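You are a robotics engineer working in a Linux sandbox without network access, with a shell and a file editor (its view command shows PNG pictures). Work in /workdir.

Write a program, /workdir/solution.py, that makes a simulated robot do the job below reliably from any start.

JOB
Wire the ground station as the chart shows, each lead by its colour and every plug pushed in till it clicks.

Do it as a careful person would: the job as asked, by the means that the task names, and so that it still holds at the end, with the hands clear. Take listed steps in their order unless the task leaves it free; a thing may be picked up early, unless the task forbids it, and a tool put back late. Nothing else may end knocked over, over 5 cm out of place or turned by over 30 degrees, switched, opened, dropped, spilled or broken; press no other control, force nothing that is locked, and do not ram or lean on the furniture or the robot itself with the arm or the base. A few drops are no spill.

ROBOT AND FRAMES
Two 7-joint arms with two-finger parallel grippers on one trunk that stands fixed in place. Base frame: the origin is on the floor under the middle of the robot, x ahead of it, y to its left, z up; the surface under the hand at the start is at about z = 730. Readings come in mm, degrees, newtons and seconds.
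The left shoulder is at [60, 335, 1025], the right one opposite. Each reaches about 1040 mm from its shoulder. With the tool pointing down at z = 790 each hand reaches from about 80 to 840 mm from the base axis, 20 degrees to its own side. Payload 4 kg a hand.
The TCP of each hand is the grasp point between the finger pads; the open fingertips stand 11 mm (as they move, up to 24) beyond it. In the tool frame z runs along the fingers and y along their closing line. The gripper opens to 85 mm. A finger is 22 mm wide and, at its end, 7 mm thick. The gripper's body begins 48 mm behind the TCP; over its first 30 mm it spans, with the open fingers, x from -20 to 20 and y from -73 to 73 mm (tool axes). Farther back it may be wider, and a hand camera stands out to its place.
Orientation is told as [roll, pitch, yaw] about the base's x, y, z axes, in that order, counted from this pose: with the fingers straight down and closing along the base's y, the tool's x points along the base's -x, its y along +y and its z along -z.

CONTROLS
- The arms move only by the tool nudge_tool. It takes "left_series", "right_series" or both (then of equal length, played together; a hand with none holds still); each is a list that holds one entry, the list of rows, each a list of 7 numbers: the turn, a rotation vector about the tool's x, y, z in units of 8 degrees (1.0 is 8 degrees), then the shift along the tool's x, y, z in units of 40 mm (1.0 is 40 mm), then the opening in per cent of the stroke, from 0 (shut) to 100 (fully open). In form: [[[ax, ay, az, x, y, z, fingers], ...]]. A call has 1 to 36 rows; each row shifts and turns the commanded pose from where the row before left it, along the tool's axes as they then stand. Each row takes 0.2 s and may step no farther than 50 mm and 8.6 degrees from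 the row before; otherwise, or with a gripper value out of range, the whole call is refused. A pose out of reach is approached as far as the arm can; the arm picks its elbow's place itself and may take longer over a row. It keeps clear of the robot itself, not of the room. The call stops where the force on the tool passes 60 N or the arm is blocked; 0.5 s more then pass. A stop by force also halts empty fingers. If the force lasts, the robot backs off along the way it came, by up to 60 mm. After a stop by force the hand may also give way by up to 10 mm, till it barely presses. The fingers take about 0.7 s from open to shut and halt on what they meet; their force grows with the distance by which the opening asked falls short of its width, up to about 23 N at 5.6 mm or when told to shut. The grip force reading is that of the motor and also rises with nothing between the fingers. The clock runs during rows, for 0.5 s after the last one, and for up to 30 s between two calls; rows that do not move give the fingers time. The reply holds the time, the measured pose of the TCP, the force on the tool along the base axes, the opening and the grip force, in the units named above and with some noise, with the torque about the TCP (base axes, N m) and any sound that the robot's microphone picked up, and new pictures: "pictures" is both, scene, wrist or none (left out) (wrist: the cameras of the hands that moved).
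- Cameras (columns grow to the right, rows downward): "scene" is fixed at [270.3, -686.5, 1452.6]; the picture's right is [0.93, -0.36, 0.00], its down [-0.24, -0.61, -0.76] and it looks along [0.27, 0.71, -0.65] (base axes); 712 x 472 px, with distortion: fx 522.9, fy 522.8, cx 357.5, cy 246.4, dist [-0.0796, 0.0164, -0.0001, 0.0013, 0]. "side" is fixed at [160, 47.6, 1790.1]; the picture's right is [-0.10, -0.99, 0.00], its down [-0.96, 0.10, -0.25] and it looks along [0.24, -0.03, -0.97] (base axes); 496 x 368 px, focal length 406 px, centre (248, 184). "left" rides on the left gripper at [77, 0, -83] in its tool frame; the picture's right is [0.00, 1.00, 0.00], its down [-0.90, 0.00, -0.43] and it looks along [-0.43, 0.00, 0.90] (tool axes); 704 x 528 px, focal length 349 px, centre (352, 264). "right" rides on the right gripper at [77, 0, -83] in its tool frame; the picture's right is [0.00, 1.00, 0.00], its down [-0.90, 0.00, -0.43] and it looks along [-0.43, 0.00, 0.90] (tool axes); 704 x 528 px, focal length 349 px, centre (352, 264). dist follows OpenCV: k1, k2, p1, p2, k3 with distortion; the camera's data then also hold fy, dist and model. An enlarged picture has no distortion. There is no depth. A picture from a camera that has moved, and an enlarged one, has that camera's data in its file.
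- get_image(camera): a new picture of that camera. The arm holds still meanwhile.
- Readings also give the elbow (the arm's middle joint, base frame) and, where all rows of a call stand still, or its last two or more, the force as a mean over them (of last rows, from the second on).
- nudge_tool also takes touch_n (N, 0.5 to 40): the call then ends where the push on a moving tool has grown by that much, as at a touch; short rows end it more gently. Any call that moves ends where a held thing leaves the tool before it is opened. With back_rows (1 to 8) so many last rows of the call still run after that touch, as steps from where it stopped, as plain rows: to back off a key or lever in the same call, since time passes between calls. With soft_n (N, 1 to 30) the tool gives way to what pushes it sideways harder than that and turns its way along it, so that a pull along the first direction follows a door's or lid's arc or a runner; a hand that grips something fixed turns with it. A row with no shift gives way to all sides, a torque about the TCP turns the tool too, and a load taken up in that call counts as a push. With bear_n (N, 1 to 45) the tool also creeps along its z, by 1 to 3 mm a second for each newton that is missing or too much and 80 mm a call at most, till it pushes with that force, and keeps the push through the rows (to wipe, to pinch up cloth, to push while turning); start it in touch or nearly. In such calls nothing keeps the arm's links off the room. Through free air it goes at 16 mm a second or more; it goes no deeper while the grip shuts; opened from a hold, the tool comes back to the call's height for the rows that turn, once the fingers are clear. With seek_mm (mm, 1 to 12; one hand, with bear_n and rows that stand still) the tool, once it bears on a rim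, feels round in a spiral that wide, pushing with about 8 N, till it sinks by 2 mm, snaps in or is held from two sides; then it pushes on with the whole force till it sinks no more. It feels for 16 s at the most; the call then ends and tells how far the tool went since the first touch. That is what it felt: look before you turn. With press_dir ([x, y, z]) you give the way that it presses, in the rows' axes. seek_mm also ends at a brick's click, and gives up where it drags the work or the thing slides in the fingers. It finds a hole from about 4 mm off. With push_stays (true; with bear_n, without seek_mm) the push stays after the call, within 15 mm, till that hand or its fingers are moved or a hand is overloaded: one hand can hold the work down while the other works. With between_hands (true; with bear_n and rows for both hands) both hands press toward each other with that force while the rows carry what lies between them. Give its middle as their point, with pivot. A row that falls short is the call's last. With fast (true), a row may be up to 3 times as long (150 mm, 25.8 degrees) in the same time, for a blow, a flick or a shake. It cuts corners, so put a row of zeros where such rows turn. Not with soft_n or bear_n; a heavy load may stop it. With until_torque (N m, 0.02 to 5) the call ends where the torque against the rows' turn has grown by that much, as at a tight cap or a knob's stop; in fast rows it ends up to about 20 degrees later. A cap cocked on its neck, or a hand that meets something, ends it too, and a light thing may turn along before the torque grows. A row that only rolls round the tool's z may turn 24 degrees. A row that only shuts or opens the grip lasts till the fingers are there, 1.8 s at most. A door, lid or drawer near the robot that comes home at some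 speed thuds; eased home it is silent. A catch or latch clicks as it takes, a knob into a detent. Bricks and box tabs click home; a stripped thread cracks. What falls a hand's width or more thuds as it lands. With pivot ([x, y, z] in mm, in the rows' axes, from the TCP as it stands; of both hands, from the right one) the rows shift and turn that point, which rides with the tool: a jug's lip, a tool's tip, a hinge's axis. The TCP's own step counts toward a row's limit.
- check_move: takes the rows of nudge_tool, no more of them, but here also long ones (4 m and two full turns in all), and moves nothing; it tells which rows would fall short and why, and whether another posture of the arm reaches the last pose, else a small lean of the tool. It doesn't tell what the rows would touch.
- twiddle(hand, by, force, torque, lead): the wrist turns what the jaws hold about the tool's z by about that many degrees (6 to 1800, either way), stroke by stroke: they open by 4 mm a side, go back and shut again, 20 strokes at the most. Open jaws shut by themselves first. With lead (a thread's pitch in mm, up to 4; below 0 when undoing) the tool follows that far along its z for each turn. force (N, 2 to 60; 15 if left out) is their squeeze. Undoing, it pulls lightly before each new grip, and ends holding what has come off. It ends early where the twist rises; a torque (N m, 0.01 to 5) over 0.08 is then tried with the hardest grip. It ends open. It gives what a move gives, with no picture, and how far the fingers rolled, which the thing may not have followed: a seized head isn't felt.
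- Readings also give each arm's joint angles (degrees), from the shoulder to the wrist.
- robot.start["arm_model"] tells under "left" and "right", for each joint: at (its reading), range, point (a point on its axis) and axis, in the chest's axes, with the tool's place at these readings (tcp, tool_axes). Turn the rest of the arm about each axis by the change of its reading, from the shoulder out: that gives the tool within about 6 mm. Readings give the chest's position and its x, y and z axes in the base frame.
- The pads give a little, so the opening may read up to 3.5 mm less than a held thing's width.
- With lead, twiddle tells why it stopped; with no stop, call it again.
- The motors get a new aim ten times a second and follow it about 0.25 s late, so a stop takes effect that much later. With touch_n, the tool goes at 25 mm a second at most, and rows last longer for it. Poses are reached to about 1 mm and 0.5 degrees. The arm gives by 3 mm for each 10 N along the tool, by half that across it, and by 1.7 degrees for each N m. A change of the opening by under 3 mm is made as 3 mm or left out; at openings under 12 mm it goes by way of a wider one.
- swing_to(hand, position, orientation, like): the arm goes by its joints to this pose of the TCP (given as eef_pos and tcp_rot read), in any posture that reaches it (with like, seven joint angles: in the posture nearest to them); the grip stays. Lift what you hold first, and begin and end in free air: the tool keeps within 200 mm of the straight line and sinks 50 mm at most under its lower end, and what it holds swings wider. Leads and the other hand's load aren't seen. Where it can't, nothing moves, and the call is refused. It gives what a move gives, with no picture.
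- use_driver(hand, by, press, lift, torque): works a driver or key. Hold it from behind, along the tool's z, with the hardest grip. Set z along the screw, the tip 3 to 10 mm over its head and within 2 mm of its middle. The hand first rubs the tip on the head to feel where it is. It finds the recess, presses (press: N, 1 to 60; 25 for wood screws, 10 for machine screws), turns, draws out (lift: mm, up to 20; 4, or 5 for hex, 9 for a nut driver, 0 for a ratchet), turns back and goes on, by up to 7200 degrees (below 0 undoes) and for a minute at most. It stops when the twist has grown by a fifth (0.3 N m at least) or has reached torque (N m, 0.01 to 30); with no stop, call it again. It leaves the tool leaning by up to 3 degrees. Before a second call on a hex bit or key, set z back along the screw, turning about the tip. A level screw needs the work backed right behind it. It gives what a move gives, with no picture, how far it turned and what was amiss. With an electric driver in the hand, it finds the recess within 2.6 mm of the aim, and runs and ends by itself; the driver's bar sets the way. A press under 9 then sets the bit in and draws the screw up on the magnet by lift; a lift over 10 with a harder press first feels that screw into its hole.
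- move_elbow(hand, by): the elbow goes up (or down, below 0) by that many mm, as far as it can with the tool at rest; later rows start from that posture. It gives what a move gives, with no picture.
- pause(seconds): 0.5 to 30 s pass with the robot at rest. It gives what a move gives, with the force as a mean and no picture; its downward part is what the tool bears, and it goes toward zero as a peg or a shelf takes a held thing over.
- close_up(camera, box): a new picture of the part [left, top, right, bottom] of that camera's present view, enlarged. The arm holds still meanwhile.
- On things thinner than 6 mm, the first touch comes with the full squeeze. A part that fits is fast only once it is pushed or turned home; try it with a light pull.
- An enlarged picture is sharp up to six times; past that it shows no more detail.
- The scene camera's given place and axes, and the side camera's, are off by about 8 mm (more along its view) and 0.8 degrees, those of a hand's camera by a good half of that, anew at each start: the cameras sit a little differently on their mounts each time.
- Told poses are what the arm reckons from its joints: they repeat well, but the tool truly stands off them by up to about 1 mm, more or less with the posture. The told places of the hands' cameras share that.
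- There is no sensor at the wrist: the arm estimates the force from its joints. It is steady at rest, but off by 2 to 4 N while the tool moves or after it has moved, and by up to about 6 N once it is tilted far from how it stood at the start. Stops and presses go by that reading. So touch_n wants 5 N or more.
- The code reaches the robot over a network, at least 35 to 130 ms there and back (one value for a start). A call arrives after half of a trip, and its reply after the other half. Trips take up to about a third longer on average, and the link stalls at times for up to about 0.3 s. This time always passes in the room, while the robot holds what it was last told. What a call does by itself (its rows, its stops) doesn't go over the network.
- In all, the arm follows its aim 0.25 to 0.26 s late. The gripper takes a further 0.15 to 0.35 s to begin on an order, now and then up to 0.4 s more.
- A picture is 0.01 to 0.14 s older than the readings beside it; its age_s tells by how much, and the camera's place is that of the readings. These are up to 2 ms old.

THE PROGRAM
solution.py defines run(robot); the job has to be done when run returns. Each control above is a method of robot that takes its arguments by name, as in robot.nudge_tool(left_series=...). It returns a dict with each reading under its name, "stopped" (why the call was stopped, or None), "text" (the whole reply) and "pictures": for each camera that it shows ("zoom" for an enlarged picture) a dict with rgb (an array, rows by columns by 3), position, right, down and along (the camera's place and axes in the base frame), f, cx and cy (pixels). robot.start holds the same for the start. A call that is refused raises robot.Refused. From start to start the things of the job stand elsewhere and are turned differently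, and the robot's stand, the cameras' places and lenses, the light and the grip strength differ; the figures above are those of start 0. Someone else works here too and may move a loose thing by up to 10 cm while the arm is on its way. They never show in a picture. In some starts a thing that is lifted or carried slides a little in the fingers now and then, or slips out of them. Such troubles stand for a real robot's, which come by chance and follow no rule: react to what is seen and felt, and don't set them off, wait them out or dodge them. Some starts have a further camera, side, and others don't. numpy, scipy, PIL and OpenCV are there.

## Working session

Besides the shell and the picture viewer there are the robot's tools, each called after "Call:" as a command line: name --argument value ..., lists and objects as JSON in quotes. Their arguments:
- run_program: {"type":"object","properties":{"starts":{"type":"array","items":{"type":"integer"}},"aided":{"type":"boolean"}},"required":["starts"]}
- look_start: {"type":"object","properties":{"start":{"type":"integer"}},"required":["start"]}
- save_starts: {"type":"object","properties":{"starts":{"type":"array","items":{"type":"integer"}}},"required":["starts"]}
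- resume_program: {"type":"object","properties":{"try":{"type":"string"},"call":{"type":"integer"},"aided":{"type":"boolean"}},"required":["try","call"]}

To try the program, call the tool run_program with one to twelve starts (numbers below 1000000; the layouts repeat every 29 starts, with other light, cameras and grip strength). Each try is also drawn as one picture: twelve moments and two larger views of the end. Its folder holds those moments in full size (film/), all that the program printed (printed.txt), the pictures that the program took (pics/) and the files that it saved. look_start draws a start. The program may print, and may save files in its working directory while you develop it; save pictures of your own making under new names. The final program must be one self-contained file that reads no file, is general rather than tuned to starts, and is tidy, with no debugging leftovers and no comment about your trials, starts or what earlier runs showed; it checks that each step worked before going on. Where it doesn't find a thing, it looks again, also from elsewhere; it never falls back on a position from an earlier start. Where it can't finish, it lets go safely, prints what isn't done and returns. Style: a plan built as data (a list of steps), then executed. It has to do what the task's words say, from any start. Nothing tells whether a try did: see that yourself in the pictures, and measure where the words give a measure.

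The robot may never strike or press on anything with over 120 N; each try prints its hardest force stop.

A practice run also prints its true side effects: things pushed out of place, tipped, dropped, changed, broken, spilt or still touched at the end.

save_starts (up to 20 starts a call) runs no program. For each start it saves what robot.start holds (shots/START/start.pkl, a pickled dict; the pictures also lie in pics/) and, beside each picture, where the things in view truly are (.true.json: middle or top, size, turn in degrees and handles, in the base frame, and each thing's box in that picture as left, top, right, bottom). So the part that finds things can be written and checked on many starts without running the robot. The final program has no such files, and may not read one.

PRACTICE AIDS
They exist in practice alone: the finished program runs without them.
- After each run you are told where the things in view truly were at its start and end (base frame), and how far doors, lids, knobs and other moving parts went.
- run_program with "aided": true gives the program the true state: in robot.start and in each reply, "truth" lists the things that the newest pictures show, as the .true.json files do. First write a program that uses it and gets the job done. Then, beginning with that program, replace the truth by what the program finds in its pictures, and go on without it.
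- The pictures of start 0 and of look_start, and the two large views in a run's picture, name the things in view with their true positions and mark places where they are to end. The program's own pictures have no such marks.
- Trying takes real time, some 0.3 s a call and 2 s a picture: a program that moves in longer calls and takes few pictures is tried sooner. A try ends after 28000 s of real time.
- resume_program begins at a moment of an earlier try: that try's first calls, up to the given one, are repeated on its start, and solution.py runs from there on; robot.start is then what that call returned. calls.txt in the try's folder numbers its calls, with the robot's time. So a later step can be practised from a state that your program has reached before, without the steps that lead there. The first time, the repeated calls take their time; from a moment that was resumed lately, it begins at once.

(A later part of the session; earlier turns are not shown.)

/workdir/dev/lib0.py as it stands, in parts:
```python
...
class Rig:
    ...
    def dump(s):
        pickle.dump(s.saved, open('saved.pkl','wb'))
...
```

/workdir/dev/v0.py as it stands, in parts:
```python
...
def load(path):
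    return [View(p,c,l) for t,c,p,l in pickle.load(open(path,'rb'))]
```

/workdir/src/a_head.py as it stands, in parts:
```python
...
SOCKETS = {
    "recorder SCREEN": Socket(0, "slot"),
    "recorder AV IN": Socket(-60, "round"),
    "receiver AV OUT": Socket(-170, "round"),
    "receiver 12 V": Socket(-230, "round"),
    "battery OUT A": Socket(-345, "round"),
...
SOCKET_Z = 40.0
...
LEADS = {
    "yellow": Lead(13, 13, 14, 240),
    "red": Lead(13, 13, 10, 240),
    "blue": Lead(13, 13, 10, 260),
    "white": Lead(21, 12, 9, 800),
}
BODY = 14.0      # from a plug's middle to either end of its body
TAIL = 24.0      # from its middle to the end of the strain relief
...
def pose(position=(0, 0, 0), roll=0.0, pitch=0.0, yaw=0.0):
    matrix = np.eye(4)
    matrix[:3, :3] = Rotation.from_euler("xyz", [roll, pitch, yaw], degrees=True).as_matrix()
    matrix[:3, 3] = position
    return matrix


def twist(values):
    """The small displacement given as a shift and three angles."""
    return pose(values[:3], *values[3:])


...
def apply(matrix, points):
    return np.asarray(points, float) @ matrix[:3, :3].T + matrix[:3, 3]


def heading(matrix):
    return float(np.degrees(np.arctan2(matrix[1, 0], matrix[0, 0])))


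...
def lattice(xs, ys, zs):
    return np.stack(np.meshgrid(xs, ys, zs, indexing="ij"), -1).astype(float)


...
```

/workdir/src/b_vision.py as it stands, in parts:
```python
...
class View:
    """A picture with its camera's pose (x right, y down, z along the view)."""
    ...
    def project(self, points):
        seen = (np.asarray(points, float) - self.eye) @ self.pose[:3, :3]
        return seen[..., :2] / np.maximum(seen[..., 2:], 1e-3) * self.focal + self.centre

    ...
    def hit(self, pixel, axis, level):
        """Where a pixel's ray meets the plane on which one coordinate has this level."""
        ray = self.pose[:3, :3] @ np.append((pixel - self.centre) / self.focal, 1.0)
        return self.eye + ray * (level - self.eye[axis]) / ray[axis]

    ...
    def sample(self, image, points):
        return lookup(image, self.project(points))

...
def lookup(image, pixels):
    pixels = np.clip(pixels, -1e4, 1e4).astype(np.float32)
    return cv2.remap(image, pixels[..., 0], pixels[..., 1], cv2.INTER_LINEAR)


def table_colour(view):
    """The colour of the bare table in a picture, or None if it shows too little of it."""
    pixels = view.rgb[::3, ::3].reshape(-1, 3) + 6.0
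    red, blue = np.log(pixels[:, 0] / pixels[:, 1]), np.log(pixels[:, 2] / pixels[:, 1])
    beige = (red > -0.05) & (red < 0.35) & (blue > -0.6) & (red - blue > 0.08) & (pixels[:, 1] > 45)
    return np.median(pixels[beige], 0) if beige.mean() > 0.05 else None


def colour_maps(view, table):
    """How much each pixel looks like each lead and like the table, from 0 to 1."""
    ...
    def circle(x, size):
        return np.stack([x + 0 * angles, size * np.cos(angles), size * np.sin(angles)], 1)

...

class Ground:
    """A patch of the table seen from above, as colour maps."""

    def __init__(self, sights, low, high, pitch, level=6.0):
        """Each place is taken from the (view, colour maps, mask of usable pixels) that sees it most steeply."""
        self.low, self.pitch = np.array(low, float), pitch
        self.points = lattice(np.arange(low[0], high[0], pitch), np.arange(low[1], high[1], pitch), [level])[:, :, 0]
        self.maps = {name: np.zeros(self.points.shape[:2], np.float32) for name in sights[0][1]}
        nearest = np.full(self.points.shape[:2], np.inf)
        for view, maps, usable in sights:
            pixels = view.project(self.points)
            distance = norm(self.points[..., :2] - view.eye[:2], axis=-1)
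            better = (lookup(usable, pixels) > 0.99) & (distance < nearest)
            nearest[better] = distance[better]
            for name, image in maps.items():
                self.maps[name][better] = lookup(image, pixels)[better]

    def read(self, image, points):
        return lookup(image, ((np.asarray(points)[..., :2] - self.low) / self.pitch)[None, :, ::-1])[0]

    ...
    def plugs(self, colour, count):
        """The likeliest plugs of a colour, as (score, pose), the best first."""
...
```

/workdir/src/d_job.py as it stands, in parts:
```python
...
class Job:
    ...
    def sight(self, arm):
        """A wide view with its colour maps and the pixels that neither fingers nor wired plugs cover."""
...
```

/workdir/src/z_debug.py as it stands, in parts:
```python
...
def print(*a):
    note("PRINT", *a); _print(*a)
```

View /workdir/runs/008_start0/film.png

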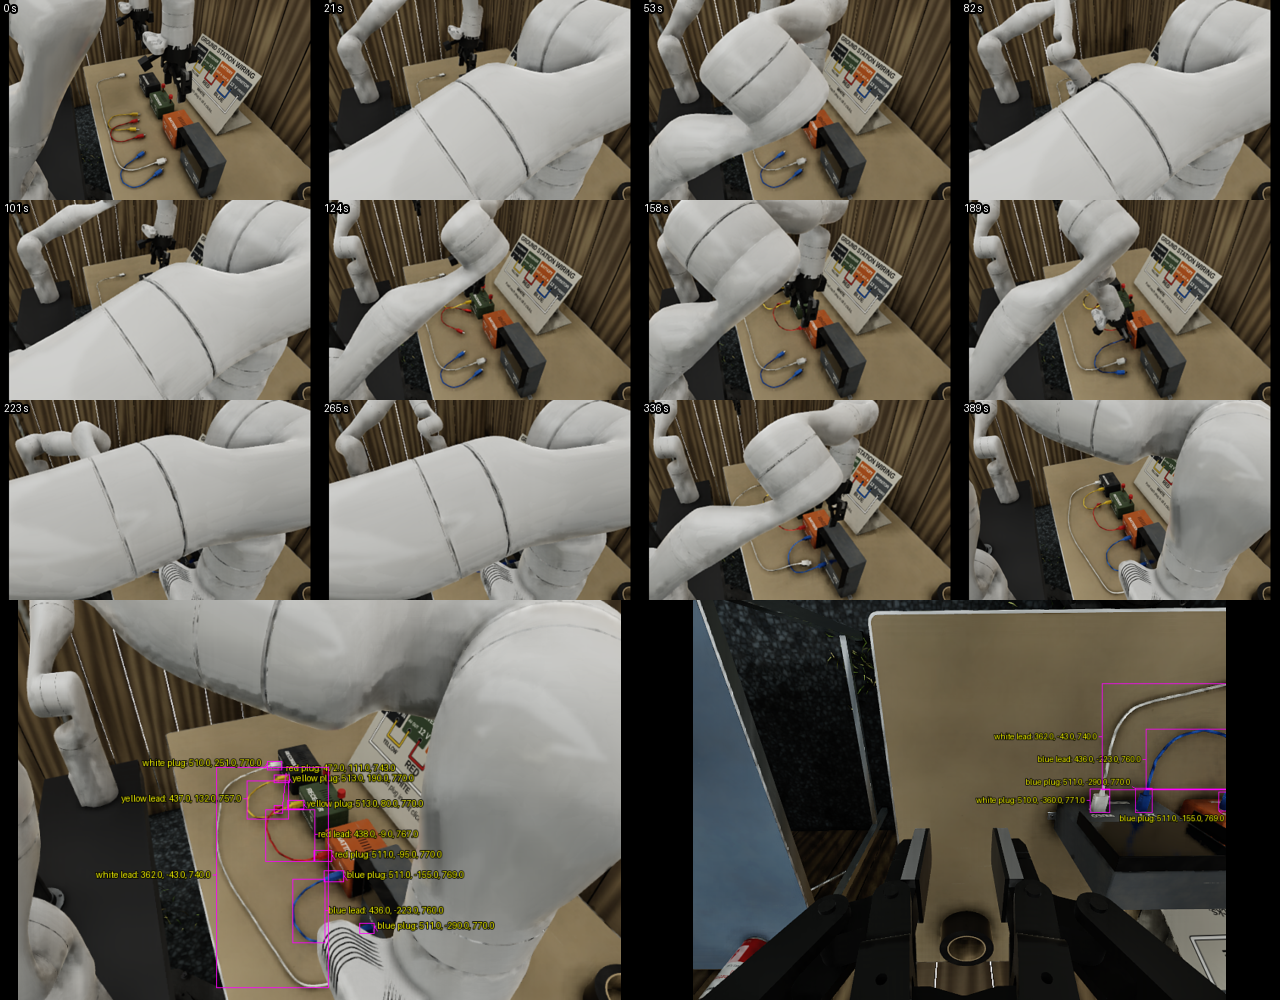

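```bash
cd /workdir; ls runs/008_start0/*ground*; python3 dev/mont.py /tmp/m.png 2 900 runs/008_start0/*ground*.jpg >/dev/null; ls dev; cat dev/mont.py; nproc; free -g
```

```text
runs/008_start0/d001_021_ground.jpg
runs/008_start0/d005_040_ground.jpg
runs/008_start0/d009_062_ground.jpg
runs/008_start0/d011_067_ground.jpg
runs/008_start0/d013_072_ground.jpg
runs/008_start0/d015_077_ground.jpg
runs/008_start0/d019_098_ground.jpg
runs/008_start0/d023_119_ground.jpg
runs/008_start0/d027_142_ground.jpg
runs/008_start0/d031_166_ground.jpg
runs/008_start0/d034_181_ground.jpg
a.png
build.py
e1.py
e2.py
e3.py
e4.py
e5.py
lib0.py
m.jpg
m2.jpg
mont.py
sheet.py
sheet_left_0.jpg
sheet_left_18.jpg
sheet_left_27.jpg
sheet_left_9.jpg
sheet_right_0.jpg
sheet_right_18.jpg
sheet_right_27.jpg
sheet_right_9.jpg
sheet_scene_0.jpg
sheet_scene_18.jpg
sheet_scene_27.jpg
sheet_scene_9.jpg
sheet_side_0.jpg
sheet_side_18.jpg
sheet_side_27.jpg
sheet_side_9.jpg
show.py
t1.py
t2.py
t3.py
t4.py
t5.py
t6.py
t7.py
t8.py
v0.py
import sys, cv2, numpy as np
def mont(files, out, cols=3, w=640):
    ims=[]
    for f in files:
        im=cv2.imread(f) if isinstance(f,str) else f
        h=int(w*0.75)
        s=min(w/im.shape[1],h/im.shape[0])
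        im=cv2.resize(im,None,fx=s,fy=s,interpolation=cv2.INTER_AREA if s<1 else cv2.INTER_CUBIC)
        c=np.zeros((h,w,3),np.uint8); c[:im.shape[0],:im.shape[1]]=im[:h,:w]
        if isinstance(f,str): cv2.putText(c,f.split('/')[-1],(4,16),0,0.5,(0,255,255),1)
        ims.append(c)
    while len(ims)%cols: ims.append(np.zeros_like(ims[0]))
    cv2.imwrite(out,np.vstack([np.hstack(ims[i:i+cols]) for i in range(0,len(ims),cols)]),[1,92])
if __name__=='__main__':
    mont(sys.argv[4:],sys.argv[1],int(sys.argv[2]),int(sys.argv[3]))
2
               total        used        free      shared  buff/cache   available
Mem:               3           0           3           0           0           3
Swap:              0           0           0
```

```bash
cd /workdir; python3 - <<'E'
import cv2, numpy as np, glob
fs=sorted(glob.glob('runs/008_start0/*ground*.jpg')); fs=[fs[i] for i in (0,1,2,6,7,8,9)]
ims=[cv2.imread(f)[:,100:900] for f in fs]; ims.append(ims[0]*0)
cv2.imwrite('/tmp/m.png',np.vstack([np.hstack(ims[i:i+2]) for i in range(0,8,2)]))
E
```

```text
(no output)
```

View /tmp/m.png

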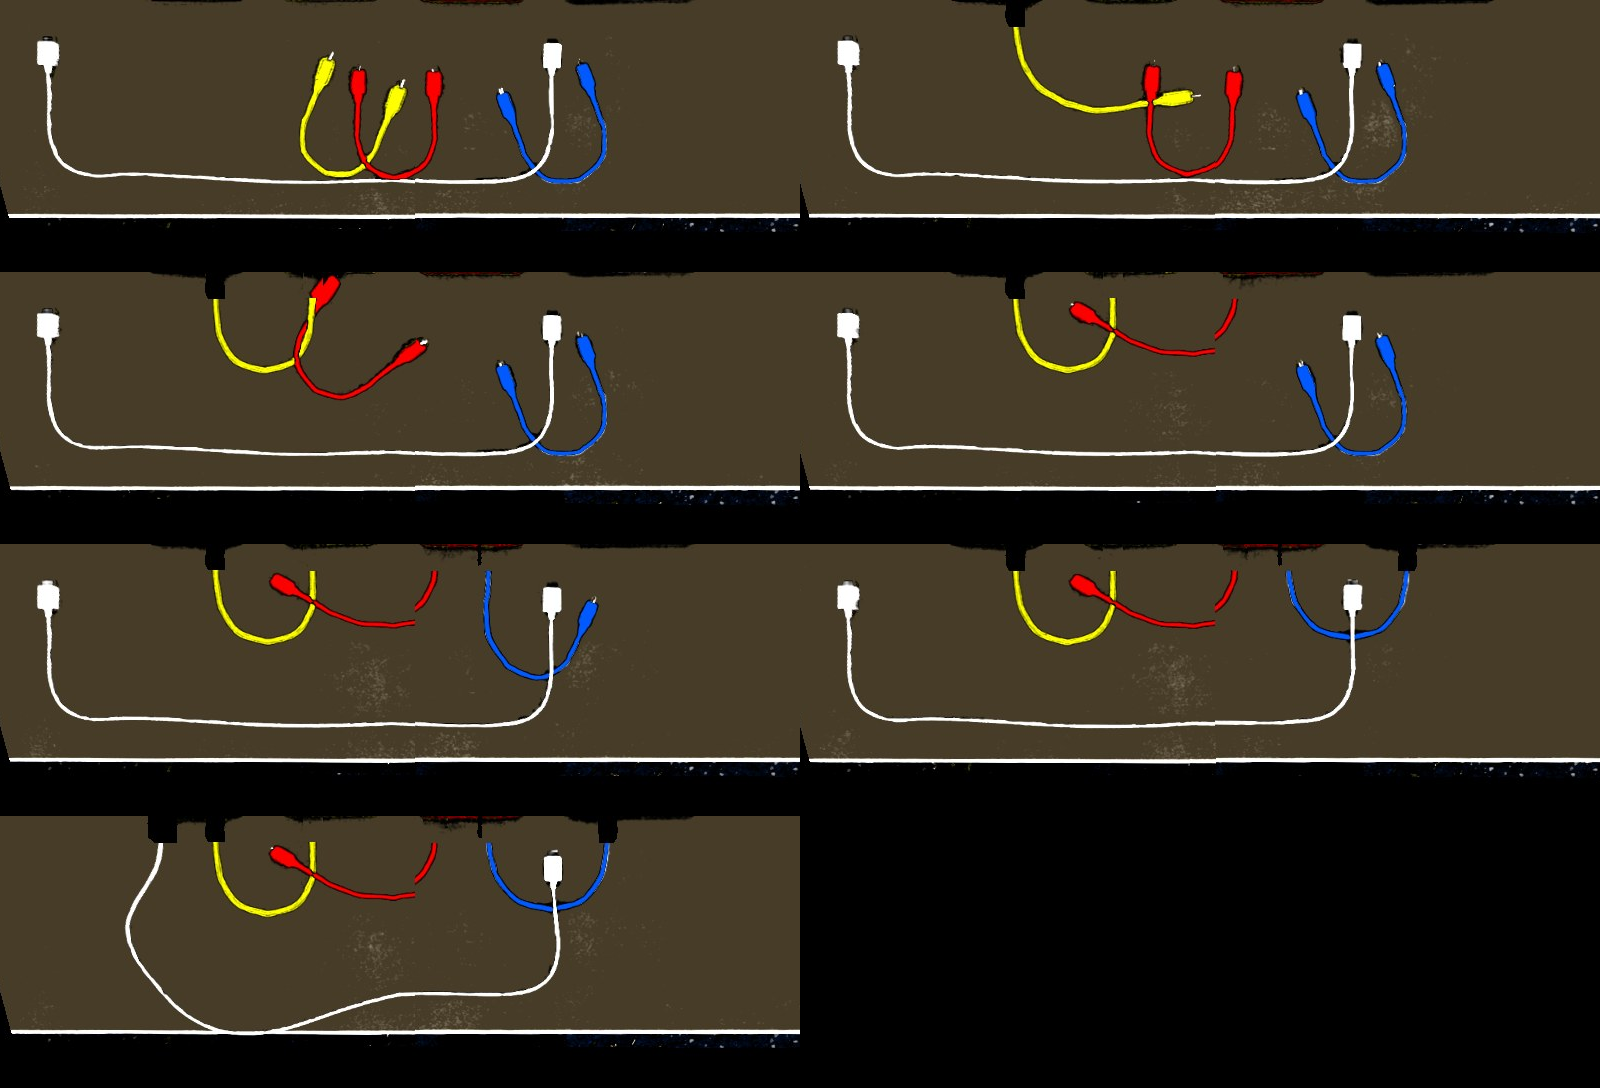

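```bash
cd /workdir; cat dev/lib0.py | head -60; ls shots/0 shots/0/pics; python3 -c "
import json;d=json.load(open('shots/0/pics/000_scene.true.json'));print(str(d)[:1500])"; cat shots/0/pics/000_scene.json
```

```text
import numpy as np, cv2, pickle
from scipy.spatial.transform import Rotation as Rot
R0 = np.diag([-1.0, 1.0, -1.0])
def rot_of(rpy):
    return Rot.from_euler('xyz', rpy, degrees=True).as_matrix() @ R0
def rpy_of(R):
    return Rot.from_matrix(R @ R0.T).as_euler('xyz', degrees=True)
def tool(yaw=0, lean=0):
    return rot_of([0, -lean, yaw])
class Rig:
    def __init__(s, robot):
        s.robot = robot; s.last = robot.start
        s.open = {h: min(100, robot.start[h+'_gripper_width']/85*100) for h in ('left','right')}
        s.saved = []
    def pose(s, h):
        return np.array(s.last[h+'_eef_pos'], float), rot_of(s.last[h+'_tcp_rot'])
    def rows(s, h, way, step=45, turn=8):
        p, R = s.pose(h); rows = []
        for (p1, R1) in way:
            p1 = np.array(p1, float)
            rv = Rot.from_matrix(R.T @ R1).as_rotvec()
            n = int(max(1, np.ceil(np.linalg.norm(p1-p)/step), np.ceil(np.degrees(np.linalg.norm(rv))/turn)))
            d = (p1-p)/n
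            for i in range(n):
                rows.append([float(v) for v in np.r_[np.degrees(rv)/n/8, R.T @ d/40, s.open[h]]])
                R = R @ Rot.from_rotvec(rv/n).as_matrix()
            p = p1
        return rows
    def go(s, h, p, R, step=45, width=None, rest=0, **kw):
        if width is not None: s.open[h] = width/85*100
        rows = s.rows(h, [(p, R)], step) + [[0,0,0,0,0,0,s.open[h]]]*rest
        r = s.robot.nudge_tool(**{h+'_series': [rows]}, **kw); s.last = r
        q, Q = s.pose(h)
        print(h, 'go', np.round(p,1), 'err', np.round(q-p,1), np.round(np.degrees(Rot.from_matrix(Q@R.T).as_rotvec()),1), 'F', r[h+'_contact_force'], 'w', r[h+'_gripper_width'], r['stopped'], 't', r['clock'])
        return r
    def snap(s, cam, box=None, tag=''):
        r = s.robot.get_image(camera=cam) if box is None else s.robot.close_up(camera=cam, box=box)
        pic = list(r['pictures'].values())[0]
        s.saved.append((tag, cam, pic, {k:v for k,v in s.last.items() if k not in ('pictures','arm_model')}))
        return pic
    def dump(s):
        pickle.dump(s.saved, open('saved.pkl','wb'))
    def both(s, L, Rr, **kw):
        a = s.rows('left',[L]); b = s.rows('right',[Rr])
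        n = max(len(a),len(b))
        a += [[0,0,0,0,0,0,s.open['left']]]*(n-len(a)); b += [[0,0,0,0,0,0,s.open['right']]]*(n-len(b))
        r = s.robot.nudge_tool(left_series=[a], right_series=[b], pictures='wrist', **kw); s.last = r
        for h,(p,R) in (('left',L),('right',Rr)):
            q,Q = s.pose(h)
            print(h, np.round(p,1), 'err', np.round(q-p,1), np.round(np.degrees(Rot.from_matrix(Q@R.T).as_rotvec()),1), r['stopped'], r['clock'])
            s.saved.append(('both', h, r['pictures'][h], {k:v for k,v in r.items() if k not in ('pictures','arm_model')}))
        return r
shots/0:
pics
start.pkl

shots/0/pics:
000_left.json
000_left.png
000_left.true.json
000_right.json
000_right.png
000_right.true.json
000_scene.json
000_scene.png
000_scene.true.json
000_side.json
000_side.png
000_side.true.json
{'time_s': 0.0, 'things': [{'name': 'yellow lead', 'centre': [346.0, 42.0, 733.0], 'corners': [[309.0, 21.0, 732.0], [381.0, -22.0, 736.0], [415.0, 67.0, 736.0], [333.0, 83.0, 732.0]], 'top_z': 736.0, 'box': [233, 268, 285, 308]}, {'name': 'yellow plug', 'centre': [437.0, 58.0, 736.0], 'size': [13.0, 13.0, 52.0], 'yaw': -111.0, 'tilt': 90, 'foot_top_z': [730.0, 743.0], 'box': [285, 266, 311, 274]}, {'name': 'yellow plug', 'centre': [403.0, -30.0, 736.0], 'size': [13.0, 13.0, 52.0], 'yaw': -111.0, 'tilt': 90, 'foot_top_z': [730.0, 743.0], 'box': [280, 300, 308, 309]}, {'name': 'red lead', 'centre': [343.0, -30.0, 734.0], 'corners': [[317.0, 4.0, 736.0], [315.0, -62.0, 733.0], [397.0, -78.0, 736.0], [399.0, 17.0, 736.0]], 'top_z': 736.0, 'box': [238, 288, 297, 336]}, {'name': 'red plug', 'centre': [421.0, 17.0, 736.0], 'size': [13.0, 13.0, 48.0], 'yaw': -90.0, 'tilt': 90, 'foot_top_z': [730.0, 743.0], 'box': [284, 280, 308, 292]}, {'name': 'red plug', 'centre':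 [419.0, -78.0, 736.0], 'size': [13.0, 13.0, 48.0], 'yaw': -91.0, 'tilt': 90, 'foot_top_z': [730.0, 743.0], 'box': [296, 315, 323, 328]}, {'name': 'blue lead', 'centre': [336.0, -245.0, 733.0], 'corners': [[300.0, -218.0, 732.0], [325.0, -288.0, 732.0], [408.0, -275.0, 736.0], [372.0, -176.0, 736.0]], 'top_z': 736.0, 'box': [262, 371, 342, 444]}, {'name': 'blue plug', 'centre': [392.0, -169.0, 736.0], 'size': [13.0, 13.0, 48.0], 'yaw': -70.0, 'tilt': 90, 'foot_top_z': [730.0, 743.0], 'box': [298, 356, 323, 374]}, {'name':
{"position": [270.3, -686.5, 1452.6], "right": [0.9331, -0.3597, 0.0], "down": [-0.2355, -0.6109, -0.7558], "along": [0.2719, 0.7052, -0.6548], "f": 522.9, "cx": 357.5, "cy": 246.4, "fy": 522.8, "dist": [-0.0796, 0.0164, -0.0001, 0.0013, 0], "model": "radial", "age_s": 0.048}
```

```bash
cd /workdir; cat > dev/ortho.py <<'E'
import json, cv2, numpy as np, sys
from scipy.spatial.transform import Rotation
FACE={}
out=[]
for s in range(29):
    im=cv2.imread(f'shots/{s}/pics/000_scene.png'); c=json.load(open(f'shots/{s}/pics/000_scene.json'))
    T={}
    for cam in ('scene','side','left','right'):
        try:
            for t in json.load(open(f'shots/{s}/pics/000_{cam}.true.json'))['things']: T[(t['name'],tuple(t['centre']))]=t
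        except FileNotFoundError: pass
    names=sorted({k[0] for k in T})
    mon=[t for t in T.values() if t['name']=='monitor']; rec=[t for t in T.values() if 'recorder' in t['name']]
    if s==0: print(names, mon, rec)
    FACE[s]=T
import pickle; pickle.dump(FACE,open('/tmp/truth.pkl','wb'))
E
python3 dev/ortho.py
```

```text
['blue lead', 'blue plug', 'red lead', 'red plug', 'white lead', 'white plug', 'wiring chart', 'yellow lead', 'yellow plug'] [] []
```

```bash
cd /workdir; cat >> dev/ortho.py <<'E'
ims=[]
for s in range(29):
    im=cv2.imread(f'shots/{s}/pics/000_scene.png'); c=json.load(open(f'shots/{s}/pics/000_scene.json'))
    T=FACE[s]
    pl=np.array([k[1] for k in T if 'plug' in k[0]])
    x1=pl[:,0].max()+90; y0=(pl[:,1].max()+pl[:,1].min())/2
    xs=x1-np.arange(0,290,1.2); ys=y0+480-np.arange(0,960,1.2)
    P=np.stack(np.meshgrid(xs,ys,[733.],indexing='ij'),-1).reshape(-1,3)
    R=np.array([c['right'],c['down'],c['along']]); q=(P-c['position'])@R.T
    u=cv2.projectPoints(q,np.zeros(3),np.zeros(3),np.array([[c['f'],0,c['cx']],[0,c['fy'],c['cy']],[0,0,1]]),np.array(c['dist'],float))[0].reshape(len(xs),len(ys),2).astype(np.float32)
    o=cv2.remap(im,u[...,0],u[...,1],cv2.INTER_CUBIC)
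    o=np.clip(o*(150/np.median(o[...,1])),0,255).astype(np.uint8)
    cv2.putText(o,str(s),(4,24),0,0.9,(0,0,255),2); ims.append(o)
def sheet(ids,f):
    l=[ims[i] for i in ids]
    if len(l)%2: l.append(l[0]*0)
    cv2.imwrite(f,np.vstack([np.hstack(l[i:i+2]) for i in range(0,len(l),2)]))
sheet([8,10,11,15,16,20,21,24,25,12],'/tmp/o1.png')
sheet([19,26,6,14,22,3,28,27,23,1],'/tmp/o2.png')
sheet([2,4,5,9,13,17,18,7],'/tmp/o3.png')
E
python3 dev/ortho.py
```

```text
['blue lead', 'blue plug', 'red lead', 'red plug', 'white lead', 'white plug', 'wiring chart', 'yellow lead', 'yellow plug'] [] []
```

View /tmp/o1.png

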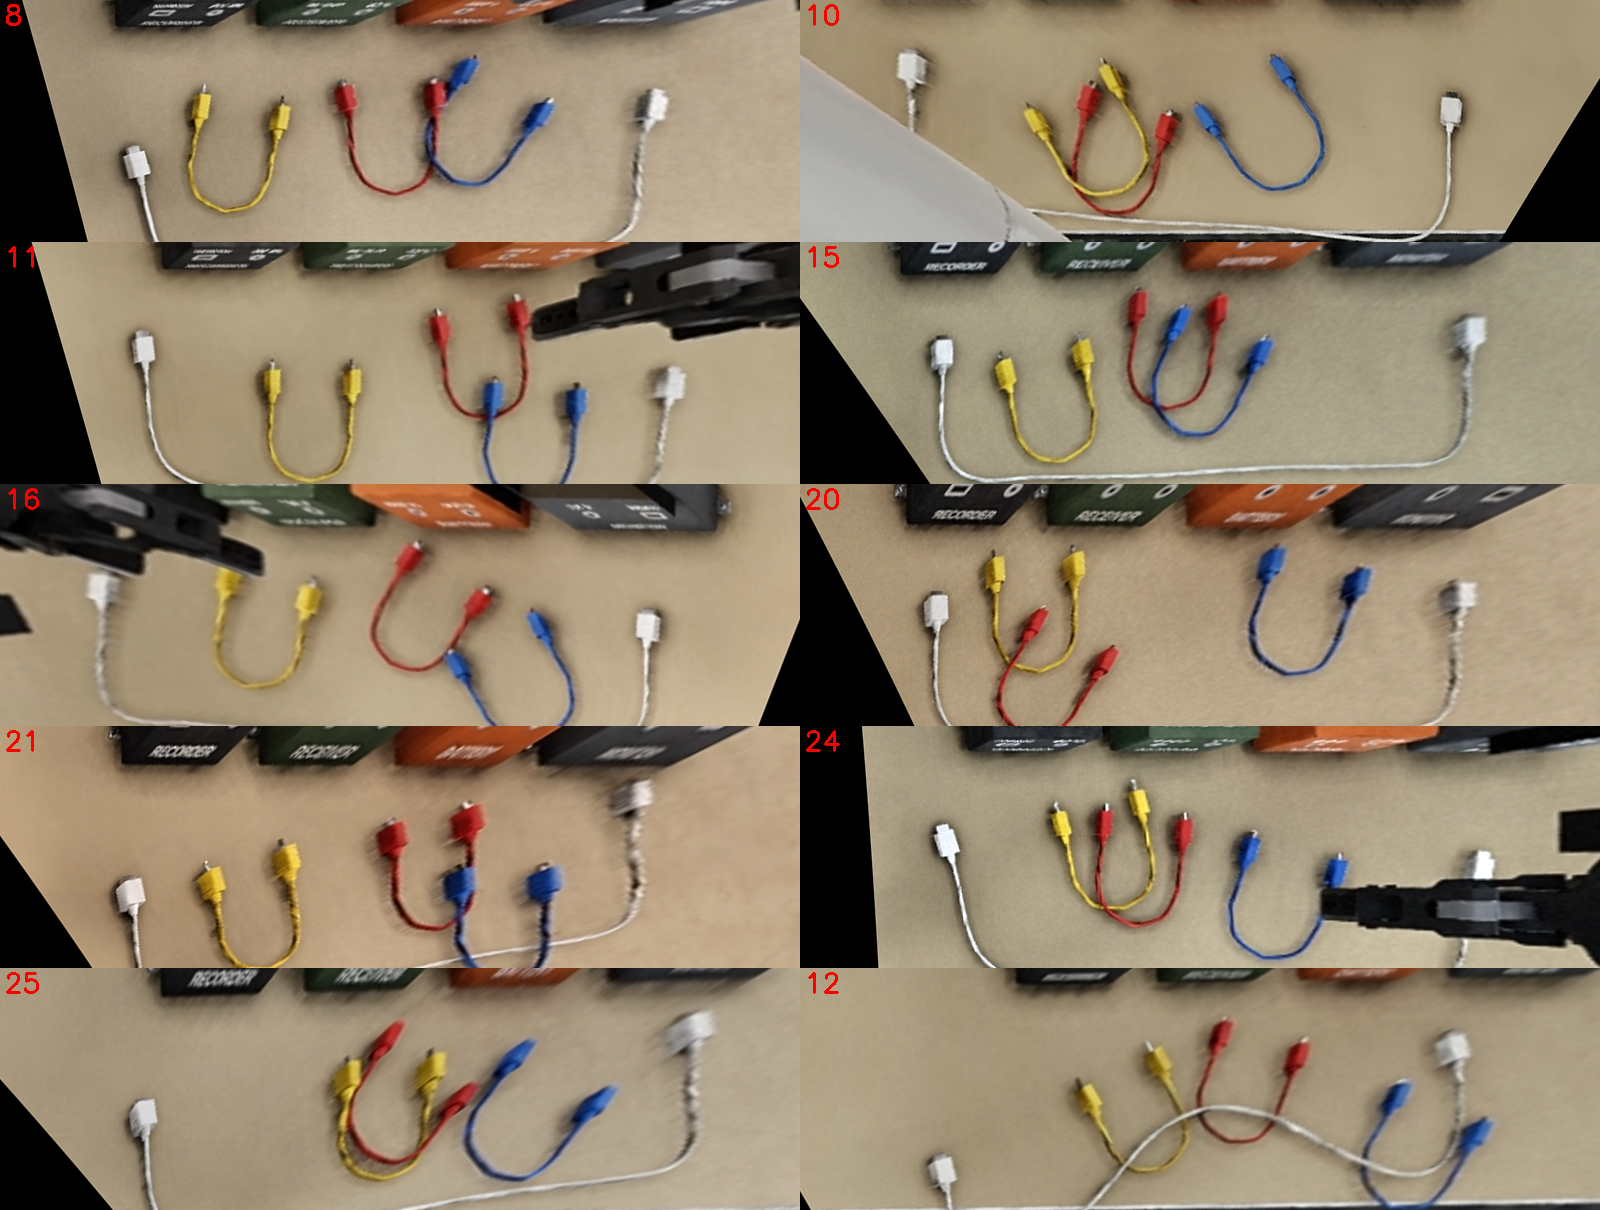

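View /tmp/o2.png

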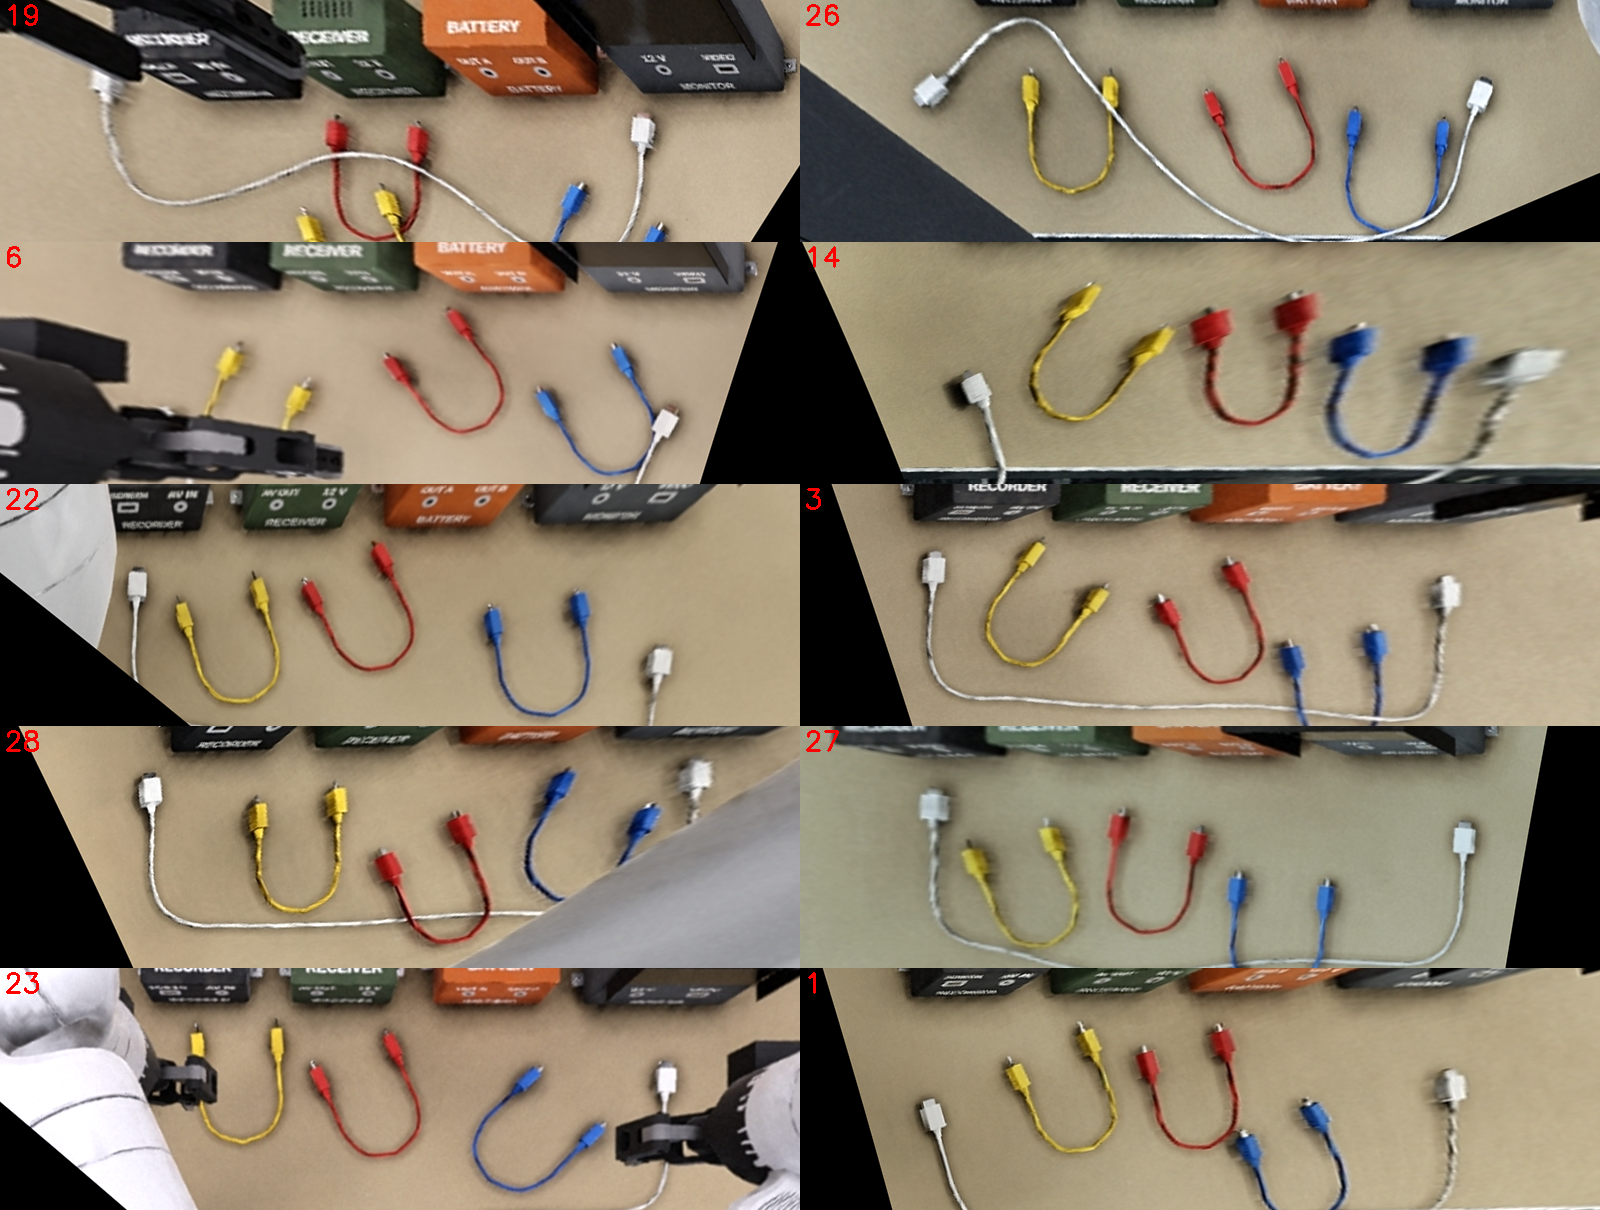

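```bash
cd /workdir; cp -r src src_v1; ls runs/008_start0/pics | head -40; sed -n 18,24p runs/008_start0/calls.txt | cut -c1-200; cat dev/t8.py | head -50
```

```text
000_left.json
000_left.png
000_right.json
000_right.png
000_scene.json
000_scene.png
000_side.json
000_side.png
002_left.json
002_left.png
003_right.json
003_right.png
005_left.json
005_left.png
006_right.json
006_right.png
009_left.json
009_left.png
010_right.json
010_right.png
012_left.json
012_left.png
013_right.json
013_right.png
015_left.json
015_left.png
016_right.json
016_right.png
019_left.json
019_left.png
020_right.json
020_right.png
022_left.json
022_left.png
023_right.json
023_right.png
026_zoom.json
026_zoom.png
030_zoom.json
030_zoom.png
18 12.6 s get_image
19 17.2 s nudge_tool
20 17.3 s get_image
21 17.3 s get_image
22 21.3 s nudge_tool
23 21.3 s close_up
24 22.5 s check_move
import sys,pickle,json,time
def note(*a): print('  ',*a)
def note_fit(*a): pass
exec(open('src/a_head.py').read()+open('src/b_vision.py').read())
np.set_printoptions(precision=1,suppress=True,linewidth=170)
for s in (0,14,20,22,26,27):
    t=time.time()
    frame=pose((0,0,TABLE_Z)); mounts={'left':np.eye(4),'right':np.eye(4)}
    V=[View(p,c,frame,np.eye(4)) for _,c,p,l in pickle.load(open(f'runs/004_start{s}/saved.pkl','rb'))]
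    c=socket_candidates(V[2])+socket_candidates(V[3])
    row,n=match_row(c); frame=frame@row
    print(s,len(c),n,frame[:3,3],heading(frame),time.time()-t)
    frame,mounts,cnt=calibrate(V[2:],frame,mounts,15)
    frame,mounts,cnt=calibrate(V[2:],frame,mounts,3)
    print('  ',frame[:3,3],round(heading(frame),2),time.time()-t)
    sights=[]
    for v in V[:2]:
        v.place(frame,mounts[v.side]); u=np.zeros(v.rgb.shape[:2],np.float32); u[:310]=1
        sights.append((v,colour_maps(v,table_colour(v)),u))
    G=Ground(sights,(-320,-850),(-3,250),1.25)
    T=[t for t in json.load(open(f'shots/{s}/pics/000_side.true.json'))['things'] if 'plug' in t['name']]
    for col in LEADS:
        out=[]
        for sc,p in G.plugs(col,3):
            v,m,_=min(sights,key=lambda q:norm(q[0].eye-p[:3,3]))
            q,sh=fit_plug([(v,m[col])],LEADS[col],p,np.array([5,5,1,2,2,10.]),(2.5,1.5,1))
            w=frame@q@pose(((LEADS[col].pin-10)/2,0,0))
            t=min(T,key=lambda t:norm(t['centre']-w[:3,3]))
            out.append(f"{sc:.2f}/{sh:.2f} {w[:3,3]-t['centre']} {wrapped(heading(w)-t['yaw']-90):.0f}")
        print('  ',col,' | '.join(out))
```

```bash
cd /workdir; python3 - <<'E'
import re
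s=open('src/b_vision.py').read()
s=s.replace('''        """Each place is taken from the (view, colour maps, mask of usable pixels) that sees it most steeply."""''','''        """Each place is taken from the sight that sees it most steeply."""''')
s=s.replace("for name in sights[0][1]}","for name in sights[0].maps}")
s=s.replace('''class Ground:
''','''Sight = namedtuple("Sight", "view maps usable")


def other_leads(maps, colour):
    return np.max([maps[other] for other in LEADS if other != colour], 0)


class Ground:
''')
s=s.replace('''        return lookup(image, ((np.asarray(points)[..., :2] - self.low) / self.pitch)[None, :, ::-1])[0]''',
'''        cells = (np.asarray(points)[..., :2] - self.low) / self.pitch
        return ndimage.map_coordinates(image, np.moveaxis(cells, -1, 0), order=1)''')
s=s.rstrip('\n')+'''


def seat_gap(sight, colour, socket):
    """How far the body of the plug in a socket stands off the unit, or None if no plug shows there."""
    lead, y = LEADS[colour], SOCKETS[socket].y
    half = lead.width / 2 + 4
    ground = Ground([sight], (-55, y - half), (-8, y + half), 0.25, SOCKET_Z - lead.height / 2)
    xs = ground.points[:, 0, 0]
    widths = ndimage.uniform_filter1d(ground.maps[colour].sum(1) * ground.pitch, 3)
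    full = np.percentile(widths, 80)
    note("seat", socket, full, np.round(widths[::8], 1))
    if full < 0.7 * lead.width:
        return None
    body = ndimage.binary_opening(widths > full - (lead.width - 8.4) / 2, np.ones(12))
    gap = -xs[body.argmax()] - 2 * BODY
    return float(gap) if body.any() and gap < lead.pin + 2 else None


# ---------------------------------------------------------------- cords

LINK = 4.0               # between the points of a traced cord


def trace_cord(sight, colour, plug):
    """The middle line of a lead, from a plug's front on for as far as it shows (a beam search)."""
    view, maps, _ = sight
    worth = cv2.GaussianBlur(np.minimum(maps[colour] + 0.5 * other_leads(maps, colour), 1), (0, 0), 0.8) - 0.55
    axis = apply(plug, lattice(np.arange(BODY, -TAIL, -LINK), [0], [0]).reshape(-1, 3))
    paths = np.array([[view.hit(pixel, 2, 4.0) for pixel in view.project(axis)]])
    angles, scores = np.radians([heading(plug) + 180]), np.zeros(1)
    bends = np.radians(np.arange(-24, 25, 4))
    best, best_score = paths[0], 0.0
    while paths.shape[1] * LINK < LEADS[colour].cord + 2 * (BODY + TAIL) and scores[0] > best_score - 3:
        angles = angles[:, None] + bends
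        points = paths[:, -1:] + LINK * np.stack([np.cos(angles), np.sin(angles), 0 * angles], -1)
        scores = (scores[:, None] + view.sample(worth, points) - 1.5 * bends ** 2 - (points[..., 0] > 0)).ravel()
        angles, points = angles.ravel(), points.reshape(-1, 3)
        order = np.argsort(-scores)
        cells = np.round(np.column_stack([points[order, :2] / 1.5, angles[order] / 0.12]))
        keep = order[np.sort(np.unique(cells, axis=0, return_index=True)[1])[:150]]
        paths = np.concatenate([paths[keep // len(bends)], points[keep, None]], 1)
        angles, scores = angles[keep], scores[keep]
        if scores[0] > best_score:
            best, best_score = paths[0], scores[0]
    return best


def covers(sight, colour, cord):
    """The leads that lie over a traced cord, each with how far along the cord it first does."""
    points = ndimage.map_coordinates(cord, np.meshgrid(np.arange(1, len(cord) - 2, 1 / LINK), range(3)), order=1).T
    shown = {name: sight.view.sample(image, points[None])[0] for name, image in sight.maps.items()}
    hidden = {other: (shown[colour] < 0.4) & (shown[other] > 0.5) for other in LEADS if other != colour}
    return {other: LINK + float(where.argmax()) for other, where in hidden.items() if where.sum() > 1}


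def dragged(chain, index, shifts):
    """The shapes that a chain takes when one of its points is pulled by each of the shifts and the rest trails."""
    link = norm(chain[1] - chain[0])
    chains = np.repeat(chain[None], len(shifts), 0)
    pairs = [(k + 1, k) for k in reversed(range(index))] + [(k - 1, k) for k in range(index + 1, len(chain))]
    for _ in range(16):
        chains[:, index] += shifts / 16
        for ahead, behind in pairs:
            span = chains[:, behind] - chains[:, ahead]
            chains[:, behind] = chains[:, ahead] + span * link / np.maximum(norm(span, axis=1, keepdims=True), link)
    return chains


'''
open('src/b_vision.py','w').write(s)
E
cat > dev/t9.py <<'E'
import sys,pickle,json,time
def note(*a): print('  ',*a)
def note_fit(*a): pass
exec(open('src/a_head.py').read()+open('src/b_vision.py').read())
np.set_printoptions(precision=1,suppress=True,linewidth=170)
frame=pose((524.2,249,730.8)); M={'left':twist([3.1,1.,1.2,-.4,-.4,.3]),'right':twist([-1.5,2,-1.1,-.1,0,.4])}
def load(n,side):
    p=json.load(open(f'runs/008_start0/pics/{n:03d}_{side}.json')); p['rgb']=cv2.imread(f'runs/008_start0/pics/{n:03d}_{side}.png')[...,::-1]
    v=View(p,side,frame,M[side]); u=np.zeros(v.rgb.shape[:2],np.float32); u[:330]=1
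    return Sight(v,colour_maps(v,table_colour(v)),u)
import glob
out=[]
for a in (19,38,60,96,140):
    fs=sorted(glob.glob('runs/008_start0/pics/*_left.png')); n=min((int(f.split('/')[-1][:3]) for f in fs),key=lambda k:abs(k-a))
    fs=sorted(glob.glob('runs/008_start0/pics/*_right.png')); m=min((int(f.split('/')[-1][:3]) for f in fs),key=lambda k:abs(k-a))
    S=[load(n,'left'),load(m,'right')]
    G=Ground(S,(-340,-950),(-1,340),1.25)
    ims=[np.ascontiguousarray(s.view.rgb) for s in S]
    for col in LEADS:
        for sc,p in G.plugs(col,2):
            if sc<0.7: continue
            i=int(np.argmin([norm(s.view.eye-p[:3,3]) for s in S])); t=time.time()
            c=trace_cord(S[i],col,p); print(a,col,round(sc,2),p[:2,3],len(c)*LINK,covers(S[i],col,c),round(time.time()-t,2))
            for u in S[i].view.project(c): cv2.circle(ims[i],tuple(np.round(u).astype(int).tolist()),1,(0,255,0),-1)
    out.append(np.hstack([im[60:400] for im in ims]))
cv2.imwrite('/tmp/m.png',np.vstack(out[:3])[...,::-1])
E
python3 dev/t9.py
```

```text
19 yellow 0.98 [ -87.5 -192.5] 140.0 {} 0.1
19 yellow 0.94 [-122.5 -281.2] 104.0 {} 0.09
19 red 0.99 [-102.5 -233.8] 120.0 {} 0.1
19 red 0.98 [-106.2 -327.5] 116.0 {} 0.09
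19 blue 1.0 [-132.5 -417.5] 92.0 {} 0.1
19 blue 0.98 [ -95.  -516.2] 128.0 {} 0.11
19 white 1.0 [ -68.8 -475. ] 152.0 {} 0.29
19 white 0.98 [-66.2 155. ] 156.0 {} 0.28
38 yellow 0.95 [-123.8 -260. ] 316.0 {'red': 50.0} 0.1
38 yellow 0.95 [-12.5 -56.2] 316.0 {'red': 266.0} 0.1
38 red 0.98 [-105.  -327.5] 316.0 {} 0.1
38 red 0.95 [-101.2 -225. ] 316.0 {} 0.1
38 blue 1.0 [-132.5 -417.5] 328.0 {'white': 102.0} 0.11
38 blue 0.98 [ -95.  -518.8] 332.0 {'white': 220.0} 0.11
38 white 1.0 [ -71.2 -475. ] 460.0 {} 0.3
38 white 0.99 [-65.  153.8] 752.0 {} 0.31
60 yellow 0.97 [ -12.5 -176.2] 316.0 {'red': 113.0} 0.1
60 yellow 0.97 [-12.5 -55. ] 316.0 {'red': 202.0} 0.1
60 red 0.98 [-105.  -327.5] 316.0 {} 0.1
60 red 0.97 [ -20.  -197.5] 316.0 {'yellow': 51.0} 0.09
60 blue 1.0 [-132.5 -417.5] 328.0 {'white': 102.0} 0.1
60 blue 0.98 [ -95.  -518.8] 332.0 {'white': 220.0} 0.1
60 white 1.0 [ -71.2 -475. ] 460.0 {} 0.28
60 white 0.99 [-66.2 153.8] 756.0 {} 0.29
96 yellow 0.96 [-12.5 -55. ] 316.0 {'red': 203.0} 0.1
96 yellow 0.96 [ -12.5 -177.5] 316.0 {} 0.1
96 red 0.99 [-100.  -301.2] 316.0 {'yellow': 251.0} 0.1
96 red 0.97 [ -21.2 -197.5] 316.0 {'yellow': 51.0} 0.09
96 blue 1.0 [-133.8 -417.5] 328.0 {'white': 101.0} 0.1
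96 blue 0.98 [ -96.2 -518.8] 328.0 {'white': 218.0} 0.1
96 white 1.0 [ -68.8 -475. ] 468.0 {} 0.28
96 white 0.99 [-65.  153.8] 752.0 {} 0.28
140 yellow 0.94 [-12.5 -55. ] 316.0 {} 0.09
140 yellow 0.94 [ -12.5 -176.2] 316.0 {'red': 75.0} 0.09
140 red 1.0 [ -51.2 -138.8] 316.0 {} 0.09
140 red 0.91 [ -12.5 -328.8] 304.0 {} 0.09
140 blue 1.0 [ -87.5 -521.2] 328.0 {'white': 103.0} 0.1
140 blue 0.95 [ -12.5 -396.2] 332.0 {'white': 219.0} 0.1
140 white 1.0 [ -67.5 -475. ] 468.0 {} 0.28
140 white 0.99 [-65.  153.8] 752.0 {} 0.28
```

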